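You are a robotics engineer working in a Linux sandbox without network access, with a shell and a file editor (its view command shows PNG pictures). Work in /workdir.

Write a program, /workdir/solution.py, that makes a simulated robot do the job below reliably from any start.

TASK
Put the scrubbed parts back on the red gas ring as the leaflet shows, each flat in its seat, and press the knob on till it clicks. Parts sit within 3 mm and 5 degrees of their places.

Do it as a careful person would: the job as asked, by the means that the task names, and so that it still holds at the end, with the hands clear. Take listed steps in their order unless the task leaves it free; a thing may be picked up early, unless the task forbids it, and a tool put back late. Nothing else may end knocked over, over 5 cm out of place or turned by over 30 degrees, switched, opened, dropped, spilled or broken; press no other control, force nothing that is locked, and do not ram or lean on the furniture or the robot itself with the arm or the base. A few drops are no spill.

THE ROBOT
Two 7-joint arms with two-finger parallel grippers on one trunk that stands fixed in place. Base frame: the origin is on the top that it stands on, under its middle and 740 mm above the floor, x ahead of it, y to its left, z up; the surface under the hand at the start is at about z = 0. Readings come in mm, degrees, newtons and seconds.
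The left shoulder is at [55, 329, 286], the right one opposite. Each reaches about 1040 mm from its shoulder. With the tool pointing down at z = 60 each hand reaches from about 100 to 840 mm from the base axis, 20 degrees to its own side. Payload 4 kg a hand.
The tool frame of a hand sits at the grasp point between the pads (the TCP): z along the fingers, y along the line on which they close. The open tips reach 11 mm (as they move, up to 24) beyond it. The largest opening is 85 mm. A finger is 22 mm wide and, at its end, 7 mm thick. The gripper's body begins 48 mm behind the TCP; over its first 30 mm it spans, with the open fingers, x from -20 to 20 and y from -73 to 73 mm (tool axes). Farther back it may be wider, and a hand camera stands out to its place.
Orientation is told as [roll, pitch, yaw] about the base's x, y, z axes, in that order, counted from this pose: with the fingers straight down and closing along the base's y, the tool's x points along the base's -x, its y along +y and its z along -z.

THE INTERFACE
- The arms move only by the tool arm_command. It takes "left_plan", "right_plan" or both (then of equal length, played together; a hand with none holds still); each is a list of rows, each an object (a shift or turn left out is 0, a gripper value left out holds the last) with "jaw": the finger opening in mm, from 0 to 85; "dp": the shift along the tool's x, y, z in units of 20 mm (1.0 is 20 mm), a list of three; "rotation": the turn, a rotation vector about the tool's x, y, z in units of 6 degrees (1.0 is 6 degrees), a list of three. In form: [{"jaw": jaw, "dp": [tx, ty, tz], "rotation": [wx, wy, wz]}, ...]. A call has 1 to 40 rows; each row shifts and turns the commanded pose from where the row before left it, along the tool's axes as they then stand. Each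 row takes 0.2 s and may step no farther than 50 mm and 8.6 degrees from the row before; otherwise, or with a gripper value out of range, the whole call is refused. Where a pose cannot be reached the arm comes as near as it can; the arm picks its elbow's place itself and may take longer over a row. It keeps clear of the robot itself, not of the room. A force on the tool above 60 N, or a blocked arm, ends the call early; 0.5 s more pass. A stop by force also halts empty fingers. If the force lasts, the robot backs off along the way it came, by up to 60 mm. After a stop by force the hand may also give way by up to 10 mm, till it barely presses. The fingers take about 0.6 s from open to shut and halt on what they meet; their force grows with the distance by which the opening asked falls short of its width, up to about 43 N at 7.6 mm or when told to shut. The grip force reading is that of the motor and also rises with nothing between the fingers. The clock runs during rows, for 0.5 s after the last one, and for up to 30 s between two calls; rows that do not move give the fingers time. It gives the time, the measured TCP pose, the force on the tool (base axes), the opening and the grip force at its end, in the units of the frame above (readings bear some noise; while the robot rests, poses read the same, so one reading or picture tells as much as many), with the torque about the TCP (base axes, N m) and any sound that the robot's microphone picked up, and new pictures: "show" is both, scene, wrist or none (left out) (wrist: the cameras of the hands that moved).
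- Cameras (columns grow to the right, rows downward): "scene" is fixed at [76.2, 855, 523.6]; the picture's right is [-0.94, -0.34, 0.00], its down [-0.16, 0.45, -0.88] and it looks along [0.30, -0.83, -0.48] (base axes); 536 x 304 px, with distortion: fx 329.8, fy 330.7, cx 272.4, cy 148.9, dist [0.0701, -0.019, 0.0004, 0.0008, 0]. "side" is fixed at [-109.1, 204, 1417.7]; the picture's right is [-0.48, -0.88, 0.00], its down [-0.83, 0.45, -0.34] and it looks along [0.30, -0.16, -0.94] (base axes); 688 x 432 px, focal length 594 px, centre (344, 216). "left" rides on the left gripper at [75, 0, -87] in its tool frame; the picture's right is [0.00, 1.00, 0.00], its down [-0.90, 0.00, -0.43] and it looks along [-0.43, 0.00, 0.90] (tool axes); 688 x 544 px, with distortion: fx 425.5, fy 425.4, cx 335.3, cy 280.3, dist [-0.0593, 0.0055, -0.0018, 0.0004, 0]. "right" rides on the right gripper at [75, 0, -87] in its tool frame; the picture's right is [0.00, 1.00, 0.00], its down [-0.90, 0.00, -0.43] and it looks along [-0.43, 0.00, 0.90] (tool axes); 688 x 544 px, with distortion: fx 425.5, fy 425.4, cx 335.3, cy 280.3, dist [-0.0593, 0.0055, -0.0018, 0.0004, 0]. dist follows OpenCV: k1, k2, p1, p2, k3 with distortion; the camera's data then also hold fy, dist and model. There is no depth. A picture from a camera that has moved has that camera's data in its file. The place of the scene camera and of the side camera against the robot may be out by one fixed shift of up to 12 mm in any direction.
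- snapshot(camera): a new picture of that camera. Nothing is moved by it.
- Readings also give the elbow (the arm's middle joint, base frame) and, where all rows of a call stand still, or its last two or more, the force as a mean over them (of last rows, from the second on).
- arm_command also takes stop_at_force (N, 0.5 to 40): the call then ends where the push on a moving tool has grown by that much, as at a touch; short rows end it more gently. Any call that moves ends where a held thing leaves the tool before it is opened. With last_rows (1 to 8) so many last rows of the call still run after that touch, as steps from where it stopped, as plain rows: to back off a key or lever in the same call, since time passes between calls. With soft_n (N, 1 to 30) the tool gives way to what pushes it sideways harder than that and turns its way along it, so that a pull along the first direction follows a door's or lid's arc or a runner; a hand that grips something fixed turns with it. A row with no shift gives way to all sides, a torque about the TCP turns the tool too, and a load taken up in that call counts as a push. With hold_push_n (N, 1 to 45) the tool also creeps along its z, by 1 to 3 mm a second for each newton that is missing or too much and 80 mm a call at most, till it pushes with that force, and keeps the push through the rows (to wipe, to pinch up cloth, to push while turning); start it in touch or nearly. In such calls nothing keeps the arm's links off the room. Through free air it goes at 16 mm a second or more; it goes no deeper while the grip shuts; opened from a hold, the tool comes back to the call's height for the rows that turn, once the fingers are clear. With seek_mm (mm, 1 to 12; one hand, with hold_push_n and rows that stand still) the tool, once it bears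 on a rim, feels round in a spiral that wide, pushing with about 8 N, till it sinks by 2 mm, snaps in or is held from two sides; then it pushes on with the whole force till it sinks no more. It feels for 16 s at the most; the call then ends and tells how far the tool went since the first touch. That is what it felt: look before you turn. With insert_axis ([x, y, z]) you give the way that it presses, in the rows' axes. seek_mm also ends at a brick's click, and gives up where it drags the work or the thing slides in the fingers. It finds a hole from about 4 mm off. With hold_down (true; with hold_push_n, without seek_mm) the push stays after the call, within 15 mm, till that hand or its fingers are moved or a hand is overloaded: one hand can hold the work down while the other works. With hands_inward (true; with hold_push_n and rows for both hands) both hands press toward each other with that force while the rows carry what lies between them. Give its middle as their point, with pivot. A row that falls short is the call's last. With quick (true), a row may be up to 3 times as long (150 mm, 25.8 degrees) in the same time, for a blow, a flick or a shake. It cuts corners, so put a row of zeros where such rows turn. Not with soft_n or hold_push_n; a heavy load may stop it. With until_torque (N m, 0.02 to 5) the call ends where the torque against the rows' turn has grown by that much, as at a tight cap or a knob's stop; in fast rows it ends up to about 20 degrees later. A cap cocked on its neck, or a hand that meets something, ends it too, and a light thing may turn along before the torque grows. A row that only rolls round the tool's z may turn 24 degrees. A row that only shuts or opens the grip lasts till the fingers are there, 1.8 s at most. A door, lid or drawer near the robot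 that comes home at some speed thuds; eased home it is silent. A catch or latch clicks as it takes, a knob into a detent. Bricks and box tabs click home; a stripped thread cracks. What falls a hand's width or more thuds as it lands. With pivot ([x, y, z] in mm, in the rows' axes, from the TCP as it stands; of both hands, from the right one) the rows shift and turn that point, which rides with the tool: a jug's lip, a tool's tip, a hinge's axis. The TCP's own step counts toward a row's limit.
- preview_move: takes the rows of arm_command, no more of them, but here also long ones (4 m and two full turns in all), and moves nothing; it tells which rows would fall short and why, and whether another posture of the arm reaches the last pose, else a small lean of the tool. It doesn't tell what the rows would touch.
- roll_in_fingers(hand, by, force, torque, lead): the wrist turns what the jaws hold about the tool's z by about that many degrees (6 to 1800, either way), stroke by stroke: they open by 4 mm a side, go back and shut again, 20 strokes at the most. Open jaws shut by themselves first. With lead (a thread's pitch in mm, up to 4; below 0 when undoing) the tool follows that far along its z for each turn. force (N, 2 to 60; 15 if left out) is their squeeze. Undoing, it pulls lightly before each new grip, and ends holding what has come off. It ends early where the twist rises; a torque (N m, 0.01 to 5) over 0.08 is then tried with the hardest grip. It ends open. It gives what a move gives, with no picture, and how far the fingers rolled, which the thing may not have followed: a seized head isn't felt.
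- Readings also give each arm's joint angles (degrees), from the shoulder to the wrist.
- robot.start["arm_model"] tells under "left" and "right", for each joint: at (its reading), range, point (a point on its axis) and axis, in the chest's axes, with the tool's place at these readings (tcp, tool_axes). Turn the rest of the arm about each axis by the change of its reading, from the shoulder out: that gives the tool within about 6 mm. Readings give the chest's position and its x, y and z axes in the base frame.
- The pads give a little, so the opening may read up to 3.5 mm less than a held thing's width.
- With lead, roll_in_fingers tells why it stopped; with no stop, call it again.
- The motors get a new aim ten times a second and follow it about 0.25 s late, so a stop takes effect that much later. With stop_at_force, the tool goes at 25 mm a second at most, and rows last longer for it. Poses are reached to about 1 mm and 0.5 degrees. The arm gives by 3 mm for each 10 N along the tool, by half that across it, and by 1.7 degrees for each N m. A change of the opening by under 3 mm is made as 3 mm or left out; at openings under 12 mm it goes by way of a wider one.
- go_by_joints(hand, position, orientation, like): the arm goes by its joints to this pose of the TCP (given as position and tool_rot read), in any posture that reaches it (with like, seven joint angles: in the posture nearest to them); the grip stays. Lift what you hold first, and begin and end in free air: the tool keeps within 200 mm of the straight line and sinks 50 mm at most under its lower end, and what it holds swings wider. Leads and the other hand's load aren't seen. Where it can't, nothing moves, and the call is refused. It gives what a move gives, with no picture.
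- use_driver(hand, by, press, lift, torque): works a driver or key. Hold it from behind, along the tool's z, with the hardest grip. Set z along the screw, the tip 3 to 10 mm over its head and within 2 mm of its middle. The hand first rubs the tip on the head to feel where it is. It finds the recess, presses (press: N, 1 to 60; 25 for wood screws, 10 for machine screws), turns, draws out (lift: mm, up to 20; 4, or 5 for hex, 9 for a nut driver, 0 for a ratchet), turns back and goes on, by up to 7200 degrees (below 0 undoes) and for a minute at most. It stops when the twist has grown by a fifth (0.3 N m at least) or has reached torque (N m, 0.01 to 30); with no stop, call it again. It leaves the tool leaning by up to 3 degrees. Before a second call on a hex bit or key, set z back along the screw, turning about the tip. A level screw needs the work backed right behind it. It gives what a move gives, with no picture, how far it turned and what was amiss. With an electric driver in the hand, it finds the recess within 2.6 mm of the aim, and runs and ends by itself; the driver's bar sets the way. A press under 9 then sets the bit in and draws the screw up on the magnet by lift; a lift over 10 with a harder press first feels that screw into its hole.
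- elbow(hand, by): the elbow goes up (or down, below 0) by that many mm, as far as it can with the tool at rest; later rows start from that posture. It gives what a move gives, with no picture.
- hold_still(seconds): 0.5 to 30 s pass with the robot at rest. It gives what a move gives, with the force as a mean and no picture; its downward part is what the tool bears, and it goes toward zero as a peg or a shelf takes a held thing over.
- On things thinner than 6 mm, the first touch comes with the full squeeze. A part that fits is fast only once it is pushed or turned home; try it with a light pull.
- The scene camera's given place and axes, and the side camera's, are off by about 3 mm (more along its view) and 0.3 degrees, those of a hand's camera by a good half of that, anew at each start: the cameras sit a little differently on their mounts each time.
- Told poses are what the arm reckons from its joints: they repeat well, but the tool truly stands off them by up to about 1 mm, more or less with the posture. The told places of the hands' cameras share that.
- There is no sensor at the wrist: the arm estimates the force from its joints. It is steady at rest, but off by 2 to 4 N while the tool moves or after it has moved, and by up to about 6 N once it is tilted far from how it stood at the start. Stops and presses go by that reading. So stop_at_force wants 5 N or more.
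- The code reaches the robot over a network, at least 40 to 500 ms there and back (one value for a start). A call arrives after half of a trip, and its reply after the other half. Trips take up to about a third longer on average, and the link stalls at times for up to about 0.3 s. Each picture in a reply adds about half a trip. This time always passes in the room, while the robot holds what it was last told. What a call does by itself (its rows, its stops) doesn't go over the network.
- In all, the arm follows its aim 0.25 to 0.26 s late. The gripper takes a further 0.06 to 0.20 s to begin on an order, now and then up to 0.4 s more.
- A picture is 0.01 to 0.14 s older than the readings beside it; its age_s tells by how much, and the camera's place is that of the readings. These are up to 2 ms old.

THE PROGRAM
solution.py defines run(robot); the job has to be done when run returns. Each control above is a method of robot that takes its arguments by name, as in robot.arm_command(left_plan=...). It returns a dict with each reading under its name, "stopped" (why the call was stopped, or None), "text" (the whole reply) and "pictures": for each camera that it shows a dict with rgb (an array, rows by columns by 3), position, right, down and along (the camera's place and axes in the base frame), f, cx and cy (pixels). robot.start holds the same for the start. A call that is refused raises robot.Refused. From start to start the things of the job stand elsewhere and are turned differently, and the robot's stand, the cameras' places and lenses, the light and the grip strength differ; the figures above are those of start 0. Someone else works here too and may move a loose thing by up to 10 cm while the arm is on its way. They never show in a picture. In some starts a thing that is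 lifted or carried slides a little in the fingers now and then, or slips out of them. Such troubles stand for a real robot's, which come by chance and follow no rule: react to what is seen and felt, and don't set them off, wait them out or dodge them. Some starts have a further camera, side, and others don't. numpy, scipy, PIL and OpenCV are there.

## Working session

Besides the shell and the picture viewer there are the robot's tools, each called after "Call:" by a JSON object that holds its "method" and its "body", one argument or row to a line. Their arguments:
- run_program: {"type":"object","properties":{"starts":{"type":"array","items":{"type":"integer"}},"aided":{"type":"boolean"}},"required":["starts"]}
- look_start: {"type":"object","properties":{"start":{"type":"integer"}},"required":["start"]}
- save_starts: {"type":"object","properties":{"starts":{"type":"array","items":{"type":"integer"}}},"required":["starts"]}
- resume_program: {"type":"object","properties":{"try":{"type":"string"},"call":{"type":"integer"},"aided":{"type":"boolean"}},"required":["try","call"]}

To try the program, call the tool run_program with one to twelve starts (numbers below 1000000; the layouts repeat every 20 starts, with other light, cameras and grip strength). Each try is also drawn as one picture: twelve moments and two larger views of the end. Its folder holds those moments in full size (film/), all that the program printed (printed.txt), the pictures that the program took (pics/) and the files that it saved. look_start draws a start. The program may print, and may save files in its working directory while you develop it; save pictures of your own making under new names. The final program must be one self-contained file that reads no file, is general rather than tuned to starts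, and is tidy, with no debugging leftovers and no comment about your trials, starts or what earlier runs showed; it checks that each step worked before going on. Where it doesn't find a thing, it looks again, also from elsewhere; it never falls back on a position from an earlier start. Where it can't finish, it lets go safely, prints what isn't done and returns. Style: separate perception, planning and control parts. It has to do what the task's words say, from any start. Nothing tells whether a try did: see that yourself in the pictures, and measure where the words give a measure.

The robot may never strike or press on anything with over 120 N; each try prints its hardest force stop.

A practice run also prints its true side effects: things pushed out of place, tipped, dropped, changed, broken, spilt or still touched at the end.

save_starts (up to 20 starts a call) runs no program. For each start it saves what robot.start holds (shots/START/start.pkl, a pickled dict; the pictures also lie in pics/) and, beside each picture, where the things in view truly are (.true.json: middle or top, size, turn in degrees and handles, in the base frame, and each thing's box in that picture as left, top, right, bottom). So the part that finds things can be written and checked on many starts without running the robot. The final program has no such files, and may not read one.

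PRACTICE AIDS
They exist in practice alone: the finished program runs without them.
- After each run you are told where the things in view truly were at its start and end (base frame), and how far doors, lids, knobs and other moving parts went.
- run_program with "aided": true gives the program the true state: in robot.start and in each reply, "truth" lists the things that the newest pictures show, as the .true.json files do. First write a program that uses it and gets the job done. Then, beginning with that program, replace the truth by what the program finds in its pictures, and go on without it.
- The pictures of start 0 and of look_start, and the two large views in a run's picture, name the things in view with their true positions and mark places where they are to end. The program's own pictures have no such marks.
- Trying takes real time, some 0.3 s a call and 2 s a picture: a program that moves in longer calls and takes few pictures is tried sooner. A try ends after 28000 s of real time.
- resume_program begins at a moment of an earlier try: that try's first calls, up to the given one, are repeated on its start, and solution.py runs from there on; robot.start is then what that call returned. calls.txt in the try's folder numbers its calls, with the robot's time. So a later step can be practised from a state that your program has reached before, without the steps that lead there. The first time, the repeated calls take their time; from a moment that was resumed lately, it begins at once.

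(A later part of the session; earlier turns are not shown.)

Call:
{"method": "run_program", "body": {
  "starts": [9,10,11,12,13,14,16,17,18,19],
  "aided": true
}}

```text
start 9: the program ran to its end; ended at 768 s after 198 calls; force stops 0; side effects: none; picture: runs/010_start9/film.png
truly, at the start (base frame, mm): gas ring middle [354.0, 1.0, 40.0], turned -90.0 degrees; drip dish middle [439.0, 284.0, 11.0], turned -92.0 degrees; burner base middle [261.0, 265.0, 22.0], turned -92.0 degrees; large crown middle [247.0, -284.0, 13.0], turned -78.0 degrees; cover ring middle [274.0, -406.0, 9.0], turned -78.0 degrees; small crown middle [490.0, 405.0, 17.0], turned -92.0 degrees; burner cap middle [425.0, 408.0, 9.0], turned -92.0 degrees; pan support middle [434.0, -310.0, 42.0], turned -78.0 degrees; pot trivet middle [279.0, 382.0, 12.0], turned -92.0 degrees; control knob middle [368.0, 409.0, 14.0], turned -92.0 degrees; gas ring leaflet middle [649.0, -14.0, 133.0], turned -90.0 degrees
truly, at the end (base frame, mm): gas ring middle [354.0, 1.0, 40.0], turned -90.0 degrees; drip dish middle [369.0, 2.0, 69.0], turned -91.0 degrees; burner base middle [369.0, 0.0, 84.0], turned -90.0 degrees; large crown middle [369.0, 1.0, 94.0], turned -86.0 degrees; cover ring middle [369.0, 2.0, 104.0], turned -90.0 degrees; small crown middle [368.0, 1.0, 105.0], turned -90.0 degrees; burner cap middle [369.0, 1.0, 118.0], turned -90.0 degrees; pan support middle [368.0, 1.0, 100.0], turned -90.0 degrees; pot trivet middle [369.0, 1.0, 140.0], turned -90.0 degrees; control knob middle [238.0, 1.0, 72.0], turned -90.0 degrees; orange cloth middle [363.0, -570.0, 26.0], its own corners [[437.0, -607.0, 3.0], [354.0, -523.0, 3.0], [266.0, -515.0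, 3.0], [362.0, -694.0, 3.0]], 28% lying open; trivet tray middle [364.0, -325.0, 7.0], turned -78.0 degrees; burner tray middle [362.0, 321.0, 9.0], turned -92.0 degrees; soap box middle [230.0, -740.0, 17.0], turned -86.0 degrees; steel wool box middle [140.0, -740.0, 20.0], turned -93.0 degrees
Setback: the burner base isn't where it was
Setback: the burner base isn't where it was
Setback: the fingers got no hold of the large crown
Setback: the fingers got no hold of the burner cap
Setback: the fingers got no hold of the control knob
All parts are seated and the knob has clicked on.

start 10: the program ran to its end; ended at 336 s after 130 calls; force stops 0; side effects: none; picture: runs/010_start10/film.png
truly, at the start (base frame, mm): gas ring middle [368.0, 117.0, 40.0], turned -89.0 degrees; drip dish middle [444.0, 385.0, 11.0], turned -90.0 degrees; burner base middle [266.0, 360.0, 22.0], turned -90.0 degrees; large crown middle [230.0, -141.0, 13.0], turned -83.0 degrees; cover ring middle [245.0, -265.0, 9.0], turned -83.0 degrees; small crown middle [491.0, 508.0, 17.0], turned -90.0 degrees; burner cap middle [426.0, 508.0, 9.0], turned -90.0 degrees; pan support middle [414.0, -183.0, 42.0], turned -83.0 degrees; pot trivet middle [281.0, 478.0, 12.0], turned -90.0 degrees; control knob middle [369.0, 508.0, 14.0], turned -90.0 degrees; gas ring leaflet middle [649.0, 86.0, 133.0], turned -90.0 degrees; trivet tray middle [342.0, -192.0, 7.0], turned -83.0 degrees; burner tray middle [366.0, 420.0, 9.0], turned -90.0 degrees
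truly, at the end (base frame, mm): gas ring middle [368.0, 117.0, 40.0], turned -89.0 degrees; drip dish middle [382.0, 119.0, 69.0], turned -89.0 degrees; burner base middle [383.0, 117.0, 84.0], turned -89.0 degrees; large crown middle [384.0, 119.0, 94.0], turned -89.0 degrees; cover ring middle [383.0, 118.0, 104.0], turned -89.0 degrees; small crown middle [383.0, 117.0, 105.0], turned -89.0 degrees; burner cap middle [382.0, 117.0, 118.0], turned -89.0 degrees; pan support middle [382.0, 118.0, 100.0], turned -90.0 degrees; pot trivet middle [382.0, 117.0, 140.0], turned -89.0 degrees; control knob middle [252.0, 116.0, 72.0], turned -90.0 degrees; orange cloth middle [363.0, -470.0, 26.0], its own corners [[437.0, -507.0, 3.0], [354.0, -423.0, 3.0], [266.0, -415.0, 3.0], [362.0, -594.0, 3.0]], 28% lying open; burner tray middle [366.0, 420.0, 9.0], turned -90.0 degrees; soap box middle [230.0, -640.0, 17.0], turned -86.0 degrees; steel wool box middle [140.0, -640.0, 20.0], turned -93.0 degrees; trivet tray middle [342.0, -192.0, 7.0], turned -83.0 degrees; polish tin middle [50.0, -650.0, 16.0], turned -90.0 degrees
Setback: the drip dish isn't where it was
All parts are seated and the knob has clicked on.

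start 11: the program ran to its end; ended at 974 s after 350 calls; force stops 0; side effects: none; picture: runs/010_start11/film.png
truly, at the start (base frame, mm): gas ring middle [354.0, 13.0, 40.0], turned -87.0 degrees; drip dish middle [424.0, 300.0, 11.0], turned -87.0 degrees; burner base middle [248.0, 265.0, 22.0], turned -87.0 degrees; large crown middle [235.0, -264.0, 13.0], turned -81.0 degrees; cover ring middle [254.0, -388.0, 9.0], turned -81.0 degrees; small crown middle [464.0, 425.0, 17.0], turned -87.0 degrees; burner cap middle [399.0, 421.0, 9.0], turned -87.0 degrees; pan support middle [419.0, -301.0, 42.0], turned -81.0 degrees; pot trivet middle [256.0, 384.0, 12.0], turned -87.0 degrees; control knob middle [342.0, 418.0, 14.0], turned -87.0 degrees; gas ring leaflet middle [649.0, -14.0, 133.0], turned -90.0 degrees; burner tray middle [344.0, 330.0, 9.0], turned -87.0 degrees; trivet tray middle [348.0, -312.0, 7.0], turned -81.0 degrees
truly, at the end (base frame, mm): gas ring middle [354.0, 15.0, 40.0], turned -87.0 degrees; drip dish middle [395.0, 303.0, 11.0], turned -90.0 degrees; burner base middle [248.0, 265.0, 22.0], turned -87.0 degrees; large crown middle [235.0, -264.0, 13.0], turned -81.0 degrees; cover ring middle [254.0, -388.0, 9.0], turned -81.0 degrees; small crown middle [464.0, 425.0, 17.0], turned -87.0 degrees; burner cap middle [399.0, 421.0, 9.0], turned -87.0 degrees; pan support middle [419.0, -301.0, 42.0], turned -81.0 degrees; pot trivet middle [256.0, 384.0, 12.0], turned -87.0 degrees; control knob middle [343.0, 418.0, 14.0], turned -87.0 degrees; orange cloth middle [363.0, -570.0, 26.0], its own corners [[437.0, -607.0, 3.0], [354.0, -523.0, 3.0], [266.0, -515.0, 3.0], [362.0, -694.0, 3.0]],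 28% lying open; burner tray middle [344.0, 330.0, 9.0], turned -87.0 degrees; trivet tray middle [348.0, -312.0, 7.0], turned -81.0 degrees; soap box middle [230.0, -740.0, 17.0], turned -86.0 degrees; steel wool box middle [140.0, -740.0, 20.0], turned -93.0 degrees
Setback: the drip dish isn't seen in the fingers
Setback: the drip dish isn't seen in the fingers
Setback: the drip dish isn't seen in the fingers
Setback: the drip dish isn't seen in the fingers
Setback: the drip dish isn't seen in the fingers
Setback: the drip dish isn't seen in the fingers
Setback: the drip dish isn't seen in the fingers
Setback: the drip dish isn't seen in the fingers
Setback: the drip dish isn't seen in the fingers
Setback: the drip dish isn't seen in the fingers
Setback: the drip dish isn't seen in the fingers
Setback: the drip dish isn't seen in the fingers
Setback: the drip dish isn't seen in the fingers
Setback: the drip dish isn't seen in the fingers
Setback: the drip dish isn't seen in the fingers
Setback: the drip dish isn't seen in the fingers
Setback: the drip dish isn't seen in the fingers
Setback: the drip dish isn't seen in the fingers
Setback: the drip dish isn't seen in the fingers
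Setback: the drip dish isn't seen in the fingers
Setback: the drip dish isn't seen in the fingers
Setback: the drip dish isn't seen in the fingers
Setback: the drip dish isn't seen in the fingers
Stopped: there were too many setbacks
Not done: drip dish, burner base, large crown, cover ring, small crown, burner cap, pan support, pot trivet, control knob

start 12: the program ran to its end; ended at 1051 s after 285 calls; force stops 0; side effects: none; picture: runs/010_start12/film.png
truly, at the start (base frame, mm): gas ring middle [325.0, 68.0, 40.0], turned -93.0 degrees; drip dish middle [377.0, 337.0, 11.0], turned -91.0 degrees; burner base middle [199.0, 314.0, 22.0], turned -91.0 degrees; large crown middle [203.0, -215.0, 13.0], turned -81.0 degrees; cover ring middle [222.0, -339.0, 9.0], turned -81.0 degrees; small crown middle [426.0, 460.0, 17.0], turned -91.0 degrees; burner cap middle [361.0, 460.0, 9.0], turned -91.0 degrees; pan support middle [388.0, -253.0, 42.0], turned -81.0 degrees; pot trivet middle [215.0, 432.0, 12.0], turned -91.0 degrees; control knob middle [304.0, 461.0, 14.0], turned -91.0 degrees; gas ring leaflet middle [599.0, 36.0, 133.0], turned -90.0 degrees; burner tray middle [300.0, 373.0, 9.0], turned -91.0 degrees; trivet tray middle [317.0, -264.0, 7.0], turned -81.0 degrees
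truly, at the end (base frame, mm): gas ring middle [325.0, 68.0, 40.0], turned -93.0 degrees; drip dish middle [340.0, 67.0, 69.0], turned -93.0 degrees; burner base middle [340.0, 66.0, 84.0], turned -93.0 degrees; large crown middle [340.0, 67.0, 94.0], turned -94.0 degrees; cover ring middle [340.0, 68.0, 104.0], turned -94.0 degrees; small crown middle [339.0, 67.0, 105.0], turned -93.0 degrees; burner cap middle [339.0, 67.0, 118.0], turned -85.0 degrees; pan support middle [357.0, -257.0, 42.0], turned 135.0 degrees; pot trivet middle [333.0, 392.0, 12.0], turned 87.0 degrees; control knob middle [218.0, 106.0, 72.0], turned -94.0 degrees; orange cloth middle [313.0, -520.0, 26.0], its own corners [[387.0, -557.0, 3.0], [304.0, -473.0, 3.0], [216.0, -465.0, 3.0], [312.0, -644.0, 3.0]], 28% lying open; burner tray middle [300.0, 373.0, 9.0], turned -91.0 degrees; trivet tray middle [317.0, -264.0, 7.0], turned -81.0 degrees; soap box middle [180.0, -690.0, 17.0], turned -86.0 degrees; steel wool box middle [90.0, -690.0, 20.0], turned -93.0 degrees
Setback: the fingers got no hold of the cover ring
Setback: the fingers got no hold of the cover ring
Setback: the fingers got no hold of the cover ring
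Setback: the fingers got no hold of the cover ring
Setback: the fingers got no hold of the cover ring
Setback: the fingers got no hold of the cover ring
Setback: the cover ring isn't where it was
Setback: the fingers got no hold of the burner cap
Setback: the fingers got no hold of the pot trivet
Setback: the fingers got no hold of the control knob
Setback: the control knob won't go into its seat
Setback: the fingers got no hold of the pot trivet
Stopped: the small crown wasn't found
Not done: small crown, burner cap, pan support, pot trivet, control knob

start 13: the program ran to its end; ended at 552 s after 157 calls; force stops 0; side effects: none; picture: runs/010_start13/film.png
truly, at the start (base frame, mm): gas ring middle [360.0, 50.0, 40.0], turned -90.0 degrees; drip dish middle [442.0, 330.0, 11.0], turned -88.0 degrees; burner base middle [264.0, 300.0, 22.0], turned -88.0 degrees; large crown middle [244.0, -224.0, 13.0], turned -77.0 degrees; cover ring middle [273.0, -346.0, 9.0], turned -77.0 degrees; small crown middle [485.0, 455.0, 17.0], turned -88.0 degrees; burner cap middle [420.0, 453.0, 9.0], turned -88.0 degrees; pan support middle [431.0, -247.0, 42.0], turned -77.0 degrees; pot trivet middle [276.0, 418.0, 12.0], turned -88.0 degrees; control knob middle [363.0, 451.0, 14.0], turned -88.0 degrees; gas ring leaflet middle [649.0, 36.0, 133.0], turned -90.0 degrees; burner tray middle [363.0, 363.0, 9.0], turned -88.0 degrees; trivet tray middle [361.0, -264.0, 7.0], turned -77.0 degrees
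truly, at the end (base frame, mm): gas ring middle [360.0, 50.0, 40.0], turned -90.0 degrees; drip dish middle [375.0, 50.0, 69.0], turned -90.0 degrees; burner base middle [374.0, 50.0, 84.0], turned -90.0 degrees; large crown middle [374.0, 50.0, 94.0], turned -92.0 degrees; cover ring middle [374.0, 51.0, 104.0], turned -91.0 degrees; small crown middle [374.0, 50.0, 105.0], turned -91.0 degrees; burner cap middle [375.0, 50.0, 118.0], turned -90.0 degrees; pan support middle [374.0, 50.0, 100.0], turned -90.0 degrees; pot trivet middle [375.0, 50.0, 140.0], turned -90.0 degrees; control knob middle [244.0, 50.0, 72.0], turned -90.0 degrees; orange cloth middle [363.0, -520.0, 26.0], its own corners [[437.0, -557.0, 3.0], [354.0, -473.0, 3.0], [266.0, -465.0, 3.0], [362.0, -644.0, 3.0]], 28% lying open; burner tray middle [363.0, 363.0, 9.0], turned -88.0 degrees; soap box middle [230.0, -690.0, 17.0], turned -86.0 degrees; trivet tray middle [361.0, -264.0, 7.0], turned -77.0 degrees; steel wool box middle [140.0, -690.0, 20.0], turned -93.0 degrees; polish tin middle [50.0, -700.0, 16.0], turned -90.0 degrees
All parts are seated and the knob has clicked on.

start 14: the program ran to its end; ended at 920 s after 265 calls; force stops 0; side effects: none; picture: runs/010_start14/film.png
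truly, at the start (base frame, mm): gas ring middle [366.0, 18.0, 40.0], turned -92.0 degrees; drip dish middle [419.0, 285.0, 11.0], turned -97.0 degrees; burner base middle [239.0, 283.0, 22.0], turned -97.0 degrees; large crown middle [243.0, -260.0, 13.0], turned -80.0 degrees; cover ring middle [265.0, -383.0, 9.0], turned -80.0 degrees; small crown middle [481.0, 401.0, 17.0], turned -97.0 degrees; burner cap middle [416.0, 410.0, 9.0], turned -97.0 degrees; pan support middle [429.0, -293.0, 42.0], turned -80.0 degrees; pot trivet middle [269.0, 398.0, 12.0], turned -97.0 degrees; control knob middle [360.0, 417.0, 14.0], turned -97.0 degrees; gas ring leaflet middle [649.0, -14.0, 133.0], turned -90.0 degrees; burner tray middle [346.0, 330.0, 9.0], turned -97.0 degrees; trivet tray middle [358.0, -306.0, 7.0], turned -80.0 degrees
truly, at the end (base frame, mm): gas ring middle [366.0, 18.0, 40.0], turned -92.0 degrees; drip dish middle [380.0, 17.0, 69.0], turned -175.0 degrees; burner base middle [380.0, 18.0, 84.0], turned -92.0 degrees; large crown middle [381.0, 18.0, 94.0], turned -90.0 degrees; cover ring middle [381.0, 19.0, 104.0], turned -93.0 degrees; small crown middle [380.0, 18.0, 105.0], turned -92.0 degrees; burner cap middle [380.0, 18.0, 118.0], turned -86.0 degrees; pan support middle [380.0, 19.0, 100.0], turned 88.0 degrees; pot trivet middle [380.0, 18.0, 146.0], turned 88.0 degrees; control knob middle [250.0, 22.0, 72.0], turned -118.0 degrees; orange cloth middle [363.0, -570.0, 26.0], its own corners [[437.0, -607.0, 3.0], [354.0, -523.0, 3.0], [266.0, -515.0, 3.0], [362.0, -694.0, 3.0]], 28% lying open; burner tray middle [346.0, 330.0, 9.0], turned -97.0 degrees; trivet tray middle [358.0, -306.0, 7.0], turned -80.0 degrees; soap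 box middle [230.0, -740.0, 17.0], turned -86.0 degrees; steel wool box middle [140.0, -740.0, 20.0], turned -93.0 degrees; polish tin middle [50.0, -750.0, 16.0], turned -90.0 degrees
Setback: the drip dish isn't seen in the fingers
Setback: the drip dish isn't seen in the fingers
Setback: stopped in row 6 (left hand): the held thing left the tool; the commanded pose is now the measured one
Setback: the drip dish isn't seen in the fingers
Setback: the drip dish isn't seen in the fingers
Setback: the pan support has slipped
Setback: the pot trivet doesn't sit right
All parts are seated and the knob has clicked on.

start 16: the program ran to its end; ended at 1017 s after 355 calls; force stops 0; side effects: none; picture: runs/010_start16/film.png
truly, at the start (base frame, mm): gas ring middle [349.0, 13.0, 40.0], turned -92.0 degrees; drip dish middle [425.0, 295.0, 11.0], turned -98.0 degrees; burner base middle [245.0, 294.0, 22.0], turned -98.0 degrees; large crown middle [233.0, -250.0, 13.0], turned -84.0 degrees; cover ring middle [247.0, -374.0, 9.0], turned -84.0 degrees; small crown middle [488.0, 411.0, 17.0], turned -98.0 degrees; burner cap middle [424.0, 419.0, 9.0], turned -98.0 degrees; pan support middle [417.0, -294.0, 42.0], turned -84.0 degrees; pot trivet middle [276.0, 409.0, 12.0], turned -98.0 degrees; control knob middle [368.0, 427.0, 14.0], turned -98.0 degrees; burner tray middle [353.0, 340.0, 9.0], turned -98.0 degrees; gas ring leaflet middle [649.0, -14.0, 133.0], turned -90.0 degrees; trivet tray middle [345.0, -302.0, 7.0], turned -84.0 degrees; door lever middle [772.0, 812.0, 281.0], turned to -0.0 degrees (shut 0.0, open 40.0)
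truly, at the end (base frame, mm): gas ring middle [349.0, 13.0, 40.0], turned -92.0 degrees; drip dish middle [388.0, 304.0, 11.0], turned -174.0 degrees; burner base middle [246.0, 294.0, 22.0], turned -98.0 degrees; large crown middle [233.0, -250.0, 13.0], turned -84.0 degrees; cover ring middle [247.0, -374.0, 9.0], turned -84.0 degrees; small crown middle [489.0, 411.0, 17.0], turned -98.0 degrees; burner cap middle [424.0, 419.0, 9.0], turned -98.0 degrees; pan support middle [417.0, -294.0, 42.0], turned -84.0 degrees; pot trivet middle [276.0, 409.0, 12.0], turned -98.0 degrees; control knob middle [368.0, 427.0, 14.0], turned -98.0 degrees; orange cloth middle [363.0, -570.0, 26.0], its own corners [[437.0, -607.0, 3.0], [354.0, -523.0, 3.0], [266.0, -515.0, 3.0], [362.0, -694.0, 3.0]], 28% lying open; burner tray middle [353.0, 340.0, 9.0], turned -98.0 degrees; trivet tray middle [345.0, -302.0, 7.0], turned -84.0 degrees; soap box middle [230.0, -740.0, 17.0], turned -86.0 degrees; steel wool box middle [140.0, -740.0, 20.0], turned -93.0 degrees
truly, parts that move: door lever turns from 0 (shut) to 40 (open) degrees: -0 at the start, -0 to -0 on the way, -0 at the end
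Setback: the drip dish isn't seen in the fingers
Setback: the drip dish isn't seen in the fingers
Setback: the drip dish isn't seen in the fingers
Setback: the drip dish isn't seen in the fingers
Setback: the drip dish isn't seen in the fingers
Setback: the drip dish isn't seen in the fingers
Setback: stopped in row 5 (left hand): the held thing left the tool; the commanded pose is now the measured one
Setback: the drip dish isn't seen in the fingers
Setback: the drip dish isn't seen in the fingers
Setback: the drip dish isn't seen in the fingers
Setback: stopped in row 6 (left hand): the held thing left the tool; the commanded pose is now the measured one
Setback: the drip dish isn't seen in the fingers
Setback: the drip dish isn't seen in the fingers
Setback: the drip dish isn't seen in the fingers
Setback: the drip dish isn't seen in the fingers
Setback: the drip dish isn't seen in the fingers
Setback: the drip dish isn't seen in the fingers
Setback: stopped in row 7 (left hand): the held thing left the tool; the commanded pose is now the measured one
Setback: the drip dish isn't seen in the fingers
Setback: the drip dish isn't seen in the fingers
Setback: the drip dish isn't seen in the fingers
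Setback: the drip dish isn't seen in the fingers
Stopped: there were too many setbacks
Not done: drip dish, burner base, large crown, cover ring, small crown, burner cap, pan support, pot trivet, control knob

start 17: the program ran to its end; ended at 600 s after 166 calls; force stops 0; side effects: none; picture: runs/010_start17/film.png
truly, at the start (base frame, mm): gas ring middle [310.0, 50.0, 40.0], turned -90.0 degrees; drip dish middle [398.0, 325.0, 11.0], turned -90.0 degrees; burner base middle [220.0, 300.0, 22.0], turned -90.0 degrees; large crown middle [208.0, -209.0, 13.0], turned -82.0 degrees; cover ring middle [225.0, -333.0, 9.0], turned -82.0 degrees; small crown middle [445.0, 448.0, 17.0], turned -90.0 degrees; burner cap middle [380.0, 448.0, 9.0], turned -90.0 degrees; pan support middle [393.0, -250.0, 42.0], turned -82.0 degrees; pot trivet middle [235.0, 418.0, 12.0], turned -90.0 degrees; control knob middle [323.0, 448.0, 14.0], turned -90.0 degrees; gas ring leaflet middle [599.0, 36.0, 133.0], turned -90.0 degrees; burner tray middle [320.0, 360.0, 9.0], turned -90.0 degrees; trivet tray middle [321.0, -259.0, 7.0], turned -82.0 degrees
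truly, at the end (base frame, mm): gas ring middle [310.0, 50.0, 40.0], turned -90.0 degrees; drip dish middle [323.0, 50.0, 69.0], turned -90.0 degrees; burner base middle [324.0, 49.0, 84.0], turned -90.0 degrees; large crown middle [324.0, 50.0, 94.0], turned -87.0 degrees; cover ring middle [324.0, 51.0, 104.0], turned -91.0 degrees; small crown middle [325.0, 50.0, 105.0], turned -90.0 degrees; burner cap middle [325.0, 50.0, 118.0], turned -89.0 degrees; pan support middle [324.0, 51.0, 100.0], turned -90.0 degrees; pot trivet middle [324.0, 50.0, 140.0], turned -90.0 degrees; control knob middle [194.0, 50.0, 72.0], turned -117.0 degrees; orange cloth middle [313.0, -520.0, 26.0], its own corners [[387.0, -557.0, 3.0], [304.0, -473.0, 3.0], [216.0, -465.0, 3.0], [312.0, -644.0, 3.0]], 28% lying open; burner tray middle [320.0, 360.0, 9.0], turned -90.0 degrees; trivet tray middle [321.0, -259.0, 7.0], turned -82.0 degrees; soap box middle [180.0, -690.0, 17.0], turned -86.0 degrees; steel wool box middle [90.0, -690.0, 20.0], turned -93.0 degrees
Setback: the burner base isn't where it was
Setback: the fingers got no hold of the cover ring
Setback: the fingers got no hold of the cover ring
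All parts are seated and the knob has clicked on.

start 18: the program ran to its end; ended at 561 s after 163 calls; force stops 0; side effects: none; picture: runs/010_start18/film.png
truly, at the start (base frame, mm): gas ring middle [307.0, 110.0, 40.0], turned -89.0 degrees; drip dish middle [386.0, 394.0, 11.0], turned -87.0 degrees; burner base middle [209.0, 359.0, 22.0], turned -87.0 degrees; large crown middle [218.0, -176.0, 13.0], turned -80.0 degrees; cover ring middle [241.0, -299.0, 9.0], turned -80.0 degrees; small crown middle [425.0, 520.0, 17.0], turned -87.0 degrees; burner cap middle [360.0, 516.0, 9.0], turned -87.0 degrees; pan support middle [404.0, -208.0, 42.0], turned -80.0 degrees; pot trivet middle [217.0, 478.0, 12.0], turned -87.0 degrees; control knob middle [303.0, 513.0, 14.0], turned -87.0 degrees; gas ring leaflet middle [599.0, 86.0, 133.0], turned -90.0 degrees; burner tray middle [306.0, 425.0, 9.0], turned -87.0 degrees; trivet tray middle [333.0, -221.0, 7.0], turned -80.0 degrees
truly, at the end (base frame, mm): gas ring middle [307.0, 110.0, 40.0], turned -89.0 degrees; drip dish middle [321.0, 110.0, 69.0], turned -89.0 degrees; burner base middle [322.0, 110.0, 84.0], turned -89.0 degrees; large crown middle [322.0, 110.0, 94.0], turned -88.0 degrees; cover ring middle [321.0, 110.0, 104.0], turned -89.0 degrees; small crown middle [321.0, 109.0, 105.0], turned -89.0 degrees; burner cap middle [322.0, 110.0, 118.0], turned -89.0 degrees; pan support middle [321.0, 110.0, 100.0], turned -89.0 degrees; pot trivet middle [321.0, 110.0, 140.0], turned -89.0 degrees; control knob middle [191.0, 108.0, 72.0], turned -90.0 degrees; orange cloth middle [313.0, -470.0, 26.0], its own corners [[387.0, -507.0, 3.0], [304.0, -423.0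, 3.0], [216.0, -415.0, 3.0], [312.0, -594.0, 3.0]], 28% lying open; burner tray middle [306.0, 425.0, 9.0], turned -87.0 degrees; soap box middle [180.0, -640.0, 17.0], turned -86.0 degrees; trivet tray middle [333.0, -221.0, 7.0], turned -80.0 degrees; steel wool box middle [90.0, -640.0, 20.0], turned -93.0 degrees; polish tin middle [0.0, -650.0, 16.0], turned -90.0 degrees
truly, parts that move: brown carton left top flap turns from 90 (shut) to 0 (open) degrees: 0 at the start, 0 to 0 on the way, 0 at the end
Setback: the burner base isn't where it was
Setback: the fingers got no hold of the cover ring
All parts are seated and the knob has clicked on.

start 19: the program ran to its end; ended at 1070 s after 223 calls; force stops 0; side effects: none; picture: runs/010_start19/film.png
truly, at the start (base frame, mm): gas ring middle [360.0, 0.0, 40.0], turned -90.0 degrees; drip dish middle [427.0, 295.0, 11.0], turned -93.0 degrees; burner base middle [248.0, 279.0, 22.0], turned -93.0 degrees; large crown middle [253.0, -282.0, 13.0], turned -79.0 degrees; cover ring middle [276.0, -404.0, 9.0], turned -79.0 degrees; small crown middle [480.0, 415.0, 17.0], turned -93.0 degrees; burner cap middle [415.0, 419.0, 9.0], turned -93.0 degrees; pan support middle [439.0, -313.0, 42.0], turned -79.0 degrees; pot trivet middle [268.0, 396.0, 12.0], turned -93.0 degrees; control knob middle [358.0, 421.0, 14.0], turned -93.0 degrees; gas ring leaflet middle [649.0, -14.0, 133.0], turned -90.0 degrees; burner tray middle [350.0, 334.0, 9.0], turned -93.0 degrees; door lever middle [772.0, 811.0, 281.0], turned to -0.0 degrees (shut 0.0, open 40.0); trivet tray middle [368.0, -326.0, 7.0], turned -79.0 degrees
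truly, at the end (base frame, mm): gas ring middle [360.0, 0.0, 40.0], turned -90.0 degrees; drip dish middle [375.0, 0.0, 69.0], turned 48.0 degrees; burner base middle [374.0, 0.0, 84.0], turned -90.0 degrees; large crown middle [375.0, 1.0, 94.0], turned -89.0 degrees; cover ring middle [375.0, 1.0, 104.0], turned -91.0 degrees; small crown middle [374.0, 0.0, 105.0], turned -90.0 degrees; burner cap middle [374.0, -1.0, 118.0], turned -90.0 degrees; pan support middle [374.0, 0.0, 100.0], turned -90.0 degrees; pot trivet middle [374.0, 1.0, 140.0], turned -90.0 degrees; control knob middle [244.0, 0.0, 72.0], turned -89.0 degrees; orange cloth middle [363.0, -570.0, 26.0], its own corners [[437.0, -607.0, 3.0], [354.0, -523.0, 3.0], [266.0, -515.0, 3.0], [362.0, -694.0, 3.0]], 28% lying open; burner tray middle [351.0, 333.0, 9.0], turned -93.0 degrees; trivet tray middle [368.0, -326.0, 7.0], turned -79.0 degrees; soap box middle [230.0, -740.0, 17.0], turned -86.0 degrees; steel wool box middle [140.0, -740.0, 20.0], turned -93.0 degrees; polish tin middle [50.0, -750.0, 16.0], turned -90.0 degrees
truly, parts that move: door lever turns from 0 (shut) to 40 (open) degrees: -0 at the start, -0 to -0 on the way, -0 at the end
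Setback: the drip dish isn't seen in the fingers
Setback: the burner base isn't where it was
Setback: the burner base isn't where it was
All parts are seated and the knob has clicked on.
```

```bash
cd /workdir/runs; grep -h "held" 010_start*/log.txt | awk '{k=$2" "$3; v=$4; n[k]++; s[k]=s[k]" "v} END{for(k in n) print k, s[k]}' | cut -c1-900; echo; sed -n '/== install drip/,$p' 010_start11/log.txt | head -40 | cut -c1-220
```

```text
burner base  0.72 0.79 0.78 0.75 0.74 0.75 0.6 0.67 0.69 0.65 0.68 0.67 0.79 0.79 0.79 0.82 0.79 0.79 0.68 0.71 0.72 0.63 0.7 0.7
t=189.9 [341.9,  336.6,
small crown  0.76 0.8 0.77 0.67 0.73 0.75 0.75 0.79 0.81 0.74 0.72 0.75 0.79 0.86 0.85 0.78 0.82 0.82 0.72 0.7 0.79 0.78 0.81 0.82
drip dish  0.46 0.51 0.59 0.38 0.52 0.48 0.38 0.38 0.32 0.43 0.3 0.44 0.34 0.45 0.33 0.36 0.32 0.46 0.5 0.36 0.36 0.34 0.48 0.49 0.36 0.33 0.36 0.47 0.46 0.35 0.35 0.35 0.44 0.34 0.45 0.49 0.37 0.37 0.35 0.46 0.53 0.36 0.36 0.34 0.43 0.34 0.46 0.48 0.36 0.37 0.33 0.44 0.33 0.42 0.36 0.46 0.5 0.38 0.38 0.35 0.45 0.33 0.43 0.32 0.42 0.35 0.46 0.49 0.36 0.36 0.33 0.46 0.5 0.35 0.35 0.34 0.42 0.34 0.45 0.38 0.61 0.63 0.45 0.45 0.65 0.64 0.48 0.4 0.6 0.6 0.43 0.43 0.4 0.61 0.64 0.44 0.44 0.34 0.54 0.64 0.44 0.44 0.36 0.37 0.42 0.6 0.58 0.45 0.3 0.48 0.52 0.39 0.39 0.39 0.54 0.59 0.42 0.42 0.36 0.53 0.55 0.4 0.4 0.35 0.57 0.56 0.39 0.39 0.32 0.55 0.53 0.4 0.4 0.35 0.56 0.56 0.38 0.38 0.35 0.57 0.54 0.43 0.43 0.35 0.57 0.54 0.38 0.4 0.36 0.57 0.54 0.39 0.38 0.32 0.32 0.57 0.57 0.43 0.43 0.34 0.58 0.55 0.4 0.4 0.36 0.61 0.55 0.38 0.38 0.32 0.56 0.55 0.41 0.41 0.33 0.55 0.54 0.4 0.41 0.3 0.46 0.5
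t=814.6 [413.4,  204.5,
cover ring  0.45 0.73 0.71 0.71 0.69 0.66 0.69 0.76 0.7 0.73 0.83 0.72 0.75 0.74 0.71 0.73 0.47 0.69 0.64 0.84 0.78 0.81 0.85 0.79 0.82
t=354.4 [413.4,  230.8,
burner cap  0.8 0.78 0.72 0.75 0.53 0.63 0.76 0.56 0.63 0.69 0.5 0.55 0.8 0.64 0.73 0.75 0.73 0.68 0.7 0.6 0.66 0.79 0.62 0.7
large crown  0.69 0.67 0.71 0.68 0.66 0.7 0.79 0.73 0.76 0.71 0.66 0.7 0.39 0.69 0.65 0.68 0.74 0.71 0.72 0.79 0.8 0.79 0.79 0.78 0.75
control knob  0.74 0.75 0.68 0.62 0.61 0.64 0.62 0.64 0.63 0.63 0.61 0.63 0.63 0.64 0.75 0.76 0.71 0.75 0.72 0.76 0.74 0.73 0.69 0.69 0.73 0.72 0.72 0.78 0.74 0.72 0.74 0.67 0.71 0.8 0.74 0.7 0.75 0.67
t=521.5 [414.6,  225.2,
Setback: stopped  in in in in
pot trivet  0.82 0.82 0.83 0.43 0.76 0.79 0.78 0.85 0.85 0.86 0.79 0.67 0.71 0.75 0.73 0.73 0.74 0.73 0.73 0.75 0.83 0.8 0.81 0.84 0.84 0.8 0.85 0.82 0.85 0.85 0.88
pan support  0.83 0.83 0.8 0.83 0.84 0.81 0.84 0.85 0.8 0.4 0.54 0.51 0.53 0.52 0.51 0.55 0.55 0.88 0.88 0.83 0.84 0.84 0.81 0.84 0.82 0.78 0.88 0.86 0.84 0.88 0.86 0.84

== install drip dish
PLAN drip dish left part [424.03 299.18   3.55] yaw 2.95 tilt 0.10 tool yaw 43 slant 0 lean 0 open 19.5 True 0.4s
  [l t=69.6 [369.0, 358.1, 129.7] [0.1, 0.2, 43.0] err [-0.6, 0.6, -0.3, -0.0, 0.3, 0.0] F [-0.6, -0.2, 0.1] jaw 20.0 J [-5, 17, 0, 126, 0, 38, 143]   ]
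  [view 16 left t=69.6 cpu=12] TRUE drip dish [424.0, 300.0, 11.0] tilt 0
    fit drip dish 0.72 0.69 [423.94 299.29   3.66] yaw 2.96 tilt 0.20 [-0.09  0.11  0.11 -0.18  0.04  0.  ]
  [l t=71.5 [369.9, 357.5, 53.6] [0.1, 0.2, 43.0] err [0.2, -0.2, -0.1, 0.1, 0.3, 0.0] F [-2.1, -1.1, 0.2] jaw 20.0 J [-6, 28, 0, 131, 1, 21, 142]   ]
  [view 17 left t=71.5 cpu=12] TRUE drip dish [424.0, 300.0, 11.0] tilt 0
    fit drip dish 0.62 0.57 [423.98 299.28   4.04] yaw 2.96 tilt 0.25 [ 0.04 -0.01  0.38 -0.05  0.1   0.  ]
  [l t=73.7 [370.3, 357.4, 32.2] [-0.4, 0.2, 43.0] err [0.5, -0.3, 0.1, -0.2, -0.2, 0.0] F [-1.6, -0.4, 0.9] jaw 20.0 J [-7, 32, -1, 132, 1, 16, 142]   ]
  [l t=75.1 [370.1, 357.3, 32.3] [-0.7, -0.2, 43.1] err [-0.2, -0.1, 0.1, 0.1, -0.5, 0.1] F [-1.8, 1.4, 0.9] jaw 8.0 J [-7, 32, -1, 132, 1, 16, 142]   ]
  [l t=79.6 [313.0, 72.3, 133.6] [0.3, 0.4, 43.1] err [-0.8, 0.3, 0.3, -0.1, 0.5, -0.1] F [-1.2, -0.1, -0.5] jaw 8.4 J [39, 22, -8, 117, 4, 42, 88]   ]
  [view 18 left t=79.6 cpu=13] TRUE drip dish [365.0, 14.0, 105.0] tilt 5
    held drip dish 0.38 [365.88  12.73 105.64] yaw 3.10 tilt 1.41 [-1.26 -1.42  0.74  0.68 -1.76  0.  ]
    held drip dish 0.52 [364.49  13.8   98.39] yaw 3.12 tilt 5.24 [-2.65 -0.35 -6.51  3.9   3.07  0.  ]
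    ring 0.7 [ 0.01 -0.28 -0.23 -0.1   0.03  0.01]
== lower drip dish
  [l t=81.3 [315.6, 74.9, 110.2] [-5.0, 0.6, 43.0] err [0.8, 0.5, -0.4, -0.1, 0.1, -0.1] F [-1.7, -0.8, 0.3] jaw 8.4 J [38, 22, -8, 123, 5, 30, 88]   ]
  [view 19 left t=81.3 cpu=13] TRUE drip dish [369.0, 15.0, 89.0] tilt 1
    held drip dish 0.48 [368.55  14.27  82.49] yaw 3.06 tilt 0.96 [-0.39  0.13  0.15 -0.48  0.63 -0.  ]
    ring 0.61 [-0.   -0.08 -0.21 -0.09 -0.    0.04]
  [l t=84.5 [314.8, 73.5, 89.7] [-5.3, -0.5, 43.0] err [0.0, -0.6, 1.8, -0.0, -0.3, -0.1] F [-1.1, -0.9, 3.4] jaw 8.4 J [40, 25, -6, 125, 7, 25, 85]   ]
  [l t=85.4 [314.8, 73.5, 89.7] [-5.3, -0.5, 43.1] err [0.0, 0.0, 0.0, -0.0, -0.0, 0.1] F [-0.9, -1.1, 3.6] jaw 8.4 J [40, 25, -6, 125, 7, 25, 85]   ]
  [view 20 left t=85.4 cpu=13] TRUE drip dish [369.0, 14.0, 69.0] tilt 0
    held drip dish 0.38 [368.4   13.1   61.98] yaw 3.16 tilt 0.14 [ 0.06 -0.12 -0.38 -0.    0.38  0.  ]
    held drip dish 0.38 [368.42  13.09  61.95] yaw 3.16 tilt 0.13 [ 0.08 -0.13 -0.41 -0.    0.36  0.  ]
PRINT Setback: the drip dish isn't seen in the fingers
== set_down
  [l t=89.3 [331.2, 253.6, 80.1] [-5.1, -0.7, 129.7] err [-1.3, 0.8, -1.4, 0.3, 0.2, -0.2] F [-2.0, -1.0, 1.0] jaw 8.0 J [35, 21, 18, 137, -5, 21, 37]   ]
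  [l t=93.0 [331.9, 254.2, 31.3] [-5.1, -0.7, 129.7] err [0.7, 0.6, 3.7, 0.0, 0.0, 0.0] F [-0.7, -0.8, 1.3] jaw 8.0 J [29, 31, 12, 139, -8, 9, 39] stopped in row 14 (left hand): the force on the tool changed by as much a
== release drip dish
  [l t=94.4 [331.9, 254.3, 31.2] [-5.1, -0.7, 130.2] err [0.0, 0.1, -0.1, -0.0, 0.0, 0.5] F [-1.3, 0.0, 1.2] jaw 12.0 J [30, 31, 12, 139, -8, 9, 38]   ]
  [l t=95.9 [331.4, 254.4, 49.1] [-5.1, -0.7, 130.2] err [-0.5, 0.1, -0.1, 0.0, 0.0, 0.0] F [-1.5, 0.4, -1.3] jaw 12.0 J [31, 27, 14, 139, -7, 13, 38]   ]
  [l t=97.4 [331.3, 254.6, 79.3] [-5.1, -0.4, 130.0] err [-0.6, 0.3, 0.1, -0.2, -0.2, -0.2] F [-1.6, -1.4, -1.5] jaw 85.2 J [34, 21, 17, 137, -5, 20, 36]   ]
  [view 21 left t=97.4 cpu=13] TRUE drip dish [394.0, 305.0, 11.0] tilt 0
    fit drip dish 0.73 0.7 [394.66 304.74   4.21] yaw 89.76 tilt 0.11 [-0.45  0.66  0.53 -0.28 -0.05 -0.  ]
== inspect
  [l t=100.7 [344.2, 41.8, 228.9] [0.1, 9.9, 89.9] err [0.9, -1.1, -0.7, 0.1, 0.1, -0.1] F [-1.4, -0.6, -0.4] jaw 85.2 J [47, 14, 10, 107, -12, 54, 59]   ]
  [view 22 left t=100.7 cpu=13] TRUE drip dish [394.0, 305.0, 11.0] tilt 0
  [l t=103.4 [333.9, 2.4, 222.9] [0.0, -10.1, 45.1] err [0.5, -0.2, 0.1, 0.1, -0.1, 0.1] F [-1.5, -0.1, 0.1] jaw 85.2 J [58, 22, 2, 96, 10, 64, 74]   ]
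  [view 23 left t=103.4 cpu=13] TRUE drip dish [394.0, 305.0, 11.0] tilt 0
```

```bash
cd /workdir/runs; grep -B14 "got no hold" 010_start9/log.txt 010_start17/log.txt -h | cut -c1-250
```

```text
    fit burner base 0.78 0.76 [368.28   1.5   65.53] yaw -0.13 tilt 0.14 [ 0.03 -0.37 -0.01 -0.02 -0.02 -0.  ]
    ring 0.7 [-0.02  0.03 -0.63  0.01 -0.13 -0.05]
    misfit burner base [0.51 0.23 0.  ] [ 0.12 -0.49  0.16]
== install large crown
PLAN large crown right part [ 247.87 -283.65    2.63] yaw 12.37 tilt 0.37 tool yaw -34 slant 20 lean 20 open 22.0 True 6.1s
  [l t=355.9 [349.8, 499.9, 239.4] [0.1, 0.1, 79.9] err [-0.2, -0.1, -0.6, -0.1, 0.1, -0.1] F [-0.6, -1.0, 1.2] jaw 84.7 J [-20, 8, 13, 111, -2, 61, 133]   ]
  [r t=358.5 [259.3, -342.5, 210.7] [2.4, 19.5, -32.7] err [-0.4, 1.8, 80.7, -0.4, -0.3, 0.1] F [0.0, 0.2, 1.9] jaw 22.0 J [-175, -8, -151, 123, -10, 70, 176]   ]
  [view 55 right t=358.5 cpu=155] TRUE large crown [247.0, -284.0, 13.0] tilt 0
    fit large crown 0.8 0.78 [ 248.11 -283.45    3.58] yaw 12.37 tilt 0.18 [ 0.24  0.2   0.95  0.27 -0.02 -0.  ]
  [r t=359.6 [257.1, -338.3, 190.4] [1.7, 19.4, -33.1] err [16.6, -10.4, 129.2, -1.3, -0.0, -0.0] F [-2.6, 0.3, 0.7] jaw 22.0 J [-174, -10, -151, 125, -11, 66, 176]   ]
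  [view 56 right t=359.6 cpu=155] TRUE large crown [247.0, -284.0, 13.0] tilt 0
    fit large crown 0.81 0.78 [ 248.17 -283.41    3.9 ] yaw 12.37 tilt 0.29 [0.06 0.03 0.32 0.06 0.11 0.  ]
  [r t=362.5 [253.3, -334.3, 171.2] [1.1, 19.1, -33.5] err [19.7, -12.5, 134.6, -2.0, -0.1, -0.2] F [0.7, 0.0, 2.3] jaw 22.0 J [-174, -12, -151, 128, -12, 61, 176]   ]
  [r t=363.3 [253.4, -334.3, 171.3] [1.1, 19.1, -33.5] err [-25.2, 26.4, -24.7, -2.0, -0.1, -0.2] F [0.6, 0.1, 2.3] jaw 22.0 J [-174, -12, -151, 128, -12, 61, 176]   ]
PRINT Setback: the fingers got no hold of the large crown
--
  [view 95 left t=630.3 cpu=279] TRUE small crown [368.0, 1.0, 105.0] tilt 0
    fit small crown 0.76 0.71 [368.68   1.47  92.83] yaw 0.40 tilt 0.60 [ 0.14  0.62  0.    0.29 -0.11 -0.  ]
    ring 0.72 [ 0.23  0.17  0.23 -0.03 -0.11 -0.  ]
    misfit small crown [0.79 0.76 0.  ] [ 0.3  -0.73  0.6 ]
== install burner cap
PLAN burner cap left part [425.73 408.44   3.69] yaw -1.78 tilt 0.04 tool yaw 48 slant 0 lean 0 open 50.0 True 0.0s
  [l t=634.1 [426.0, 408.6, 130.4] [0.0, 0.1, 48.3] err [0.2, 0.1, 0.4, -0.0, 0.0, 0.1] F [0.6, -1.2, 0.7] jaw 50.0 J [-164, -29, -136, 114, -27, 48, 175]   ]
  [view 96 left t=634.1 cpu=279] TRUE burner cap [425.0, 408.0, 9.0] tilt 0
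    fit burner cap 0.78 0.71 [425.59 408.6    3.65] yaw -1.78 tilt 0.02 [-0.14  0.16 -0.05  0.04 -0.05  0.  ]
  [l t=635.9 [425.8, 406.9, 48.3] [0.7, 0.0, 48.3] err [0.2, -1.7, 0.1, 0.5, 0.5, 0.1] F [-0.9, -0.9, 1.2] jaw 50.0 J [-175, -36, -153, 119, -29, 32, 175]   ]
  [view 97 left t=635.9 cpu=280] TRUE burner cap [425.0, 408.0, 9.0] tilt 0
    fit burner cap 0.79 0.71 [425.27 408.62   3.77] yaw -1.78 tilt 0.27 [-0.31  0.02  0.12 -0.23  0.18 -0.  ]
  [l t=636.8 [425.8, 406.8, 48.4] [0.7, 0.0, 48.3] err [0.5, -1.9, 21.1, 0.7, 0.4, 0.1] F [-0.9, -0.8, 1.1] jaw 50.0 J [-175, -36, -153, 119, -29, 32, 175]   ]
  [l t=637.8 [425.7, 408.8, 64.9] [0.2, 0.2, 48.3] err [0.3, -0.1, 0.6, 0.2, 0.1, 0.1] F [-0.4, -0.9, -1.3] jaw 50.0 J [-175, -34, -151, 118, -28, 35, 174]   ]
PRINT Setback: the fingers got no hold of the burner cap
--
  [view 115 left t=711.8 cpu=282] TRUE pot trivet [369.0, 1.0, 140.0] tilt 0
    fit pot trivet 0.83 0.81 [368.81   1.44 132.39] yaw 0.28 tilt 0.30 [ 0.5  -0.16  0.27  0.02 -0.38 -0.06]
    ring 0.73 [ 0.32  0.02  0.23 -0.04 -0.01  0.04]
    misfit pot trivet [0.67 0.44 0.17] [ 0.19 -0.65  0.16]
== install control knob
PLAN control knob left part [368.64 409.87   4.26] yaw -1.78 tilt 0.07 tool yaw 33 slant 0 lean 0 open 47.0 True 0.3s
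  [l t=716.0 [370.3, 408.4, 159.8] [0.2, 0.1, 33.1] err [1.8, -1.5, 29.8, 0.1, 0.3, -0.1] F [0.4, -0.4, 1.2] jaw 47.2 J [-176, -16, -152, 121, -10, 46, 176]   ]
  [view 116 left t=716.0 cpu=283] TRUE control knob [368.0, 409.0, 14.0] tilt 0
    fit control knob 0.78 0.7 [368.34 410.18   4.46] yaw -1.78 tilt 0.11 [-0.29  0.31  0.21 -0.07  0.04 -0.  ]
  [l t=717.1 [370.7, 406.3, 139.9] [1.2, -0.6, 33.6] err [2.4, -4.0, 80.5, 1.4, 0.2, 0.4] F [0.4, -1.1, 0.5] jaw 47.2 J [-174, -18, -152, 123, -11, 41, 176]   ]
  [view 117 left t=717.1 cpu=283] TRUE control knob [368.0, 409.0, 14.0] tilt 0
    fit control knob 0.79 0.71 [368.07 410.02   4.72] yaw -1.78 tilt 0.12 [-0.27 -0.15  0.26 -0.02  0.    0.  ]
  [l t=718.2 [369.0, 406.6, 140.3] [1.1, -0.6, 33.6] err [0.9, -3.5, 106.7, 1.4, 0.1, 0.4] F [0.5, -0.2, 0.5] jaw 47.2 J [-174, -18, -152, 124, -11, 41, 176]   ]
  [l t=719.3 [368.4, 408.2, 156.5] [0.7, -0.2, 33.6] err [0.4, -2.1, 0.6, 0.8, 0.2, 0.4] F [0.2, -1.5, 1.1] jaw 47.2 J [-174, -16, -151, 122, -10, 45, 176]   ]
PRINT Setback: the fingers got no hold of the control knob
--
    fit large crown 0.64 0.62 [324.17  50.62  84.52] yaw 0.31 tilt 0.08 [-0.16 -0.08 -0.02  0.32 -0.07 -0.  ]
    ring 0.78 [ 0.62  0.37 -0.52 -0.02 -0.12  0.48]
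    misfit large crown [0.16 0.16 0.  ] [ 0.08 -0.13  0.04]
== install cover ring
PLAN cover ring left part [ 225.67 -332.83    2.64] yaw 8.08 tilt 0.36 tool yaw 23 slant 0 lean 0 open 29.5 True 0.0s
  [r t=410.7 [351.7, -499.9, 239.5] [0.4, 0.0, -79.7] err [1.7, 0.1, -0.5, 0.1, -0.4, 0.3] F [-0.9, -1.6, 0.8] jaw 84.7 J [-61, 11, -35, 110, 7, 61, 123]   ]
  [l t=416.0 [214.2, -274.4, 206.8] [0.6, 0.0, 24.6] err [3.3, 22.5, 76.8, 0.4, -0.1, 1.5] F [1.5, 1.2, 0.5] jaw 30.0 J [63, 53, -37, 49, 28, 85, 66]   ]
  [view 60 left t=416.0 cpu=170] TRUE cover ring [225.0, -333.0, 9.0] tilt 0
    fit cover ring 0.77 0.74 [ 225.75 -331.78    3.43] yaw 8.08 tilt 0.12 [ 0.07  1.05  0.78 -0.14 -0.2  -0.  ]
  [l t=417.1 [214.2, -274.2, 206.3] [0.6, 0.1, 24.6] err [3.9, 21.3, 156.6, 0.5, 0.2, 1.5] F [1.3, 1.0, 0.2] jaw 30.0 J [63, 53, -37, 49, 28, 85, 66]   ]
  [view 61 left t=417.1 cpu=170] TRUE cover ring [225.0, -333.0, 9.0] tilt 0
    fit cover ring 0.78 0.75 [ 224.99 -332.51    3.21] yaw 8.08 tilt 0.14 [-0.75 -0.73 -0.22 -0.06  0.04  0.  ]
  [l t=419.1 [214.2, -274.2, 206.4] [0.6, 0.1, 24.6] err [4.6, 22.0, 178.3, 0.5, 0.2, 1.5] F [1.3, 1.1, 0.3] jaw 30.0 J [63, 53, -37, 49, 28, 85, 66]   ]
  [l t=420.0 [214.2, -274.2, 206.4] [0.6, 0.1, 24.6] err [4.2, 22.0, -15.9, 0.5, 0.2, 1.5] F [1.3, 1.1, 0.1] jaw 30.0 J [63, 53, -37, 49, 28, 85, 66]   ]
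PRINT Setback: the fingers got no hold of the cover ring
== install cover ring
PLAN cover ring left part [ 224.99 -332.51    3.21] yaw 8.08 tilt 0.14 tool yaw 68 slant 0 lean 0 open 29.5 True 0.1s
  [l t=421.2 [213.3, -275.9, 210.4] [0.6, 0.0, 25.6] err [24.6, 41.9, 80.4, 0.4, 0.3, -42.5] F [1.4, 0.3, 0.8] jaw 30.0 J [63, 53, -36, 48, 28, 86, 65]   ]
  [view 62 left t=421.2 cpu=170] TRUE cover ring [225.0, -333.0, 9.0] tilt 0
    fit cover ring 0.76 0.73 [ 225.47 -332.65    3.02] yaw 8.08 tilt 0.15 [ 0.48 -0.14 -0.18  0.03  0.01 -0.  ]
  [l t=422.3 [213.4, -275.8, 210.5] [0.6, 0.0, 25.6] err [24.5, 42.1, 161.2, 0.3, 0.3, -42.5] F [1.4, 0.3, 0.7] jaw 30.0 J [63, 53, -36, 48, 28, 86, 65]   ]
  [view 63 left t=422.3 cpu=171] TRUE cover ring [225.0, -333.0, 9.0] tilt 0
    fit cover ring 0.76 0.73 [ 225.32 -332.67    2.93] yaw 8.08 tilt 0.11 [-0.15 -0.02 -0.09  0.   -0.04 -0.  ]
  [l t=424.2 [213.4, -275.8, 210.5] [0.6, 0.0, 25.6] err [24.7, 42.1, 182.6, 0.4, 0.4, -42.5] F [1.4, 0.4, 0.8] jaw 30.0 J [63, 53, -36, 48, 28, 86, 65]   ]
  [l t=425.2 [213.4, -275.8, 210.5] [0.6, 0.0, 25.6] err [24.3, 42.2, -16.0, 0.4, 0.4, -42.5] F [1.5, 0.4, 0.8] jaw 30.0 J [63, 53, -36, 48, 28, 86, 65]   ]
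PRINT Setback: the fingers got no hold of the cover ring
```

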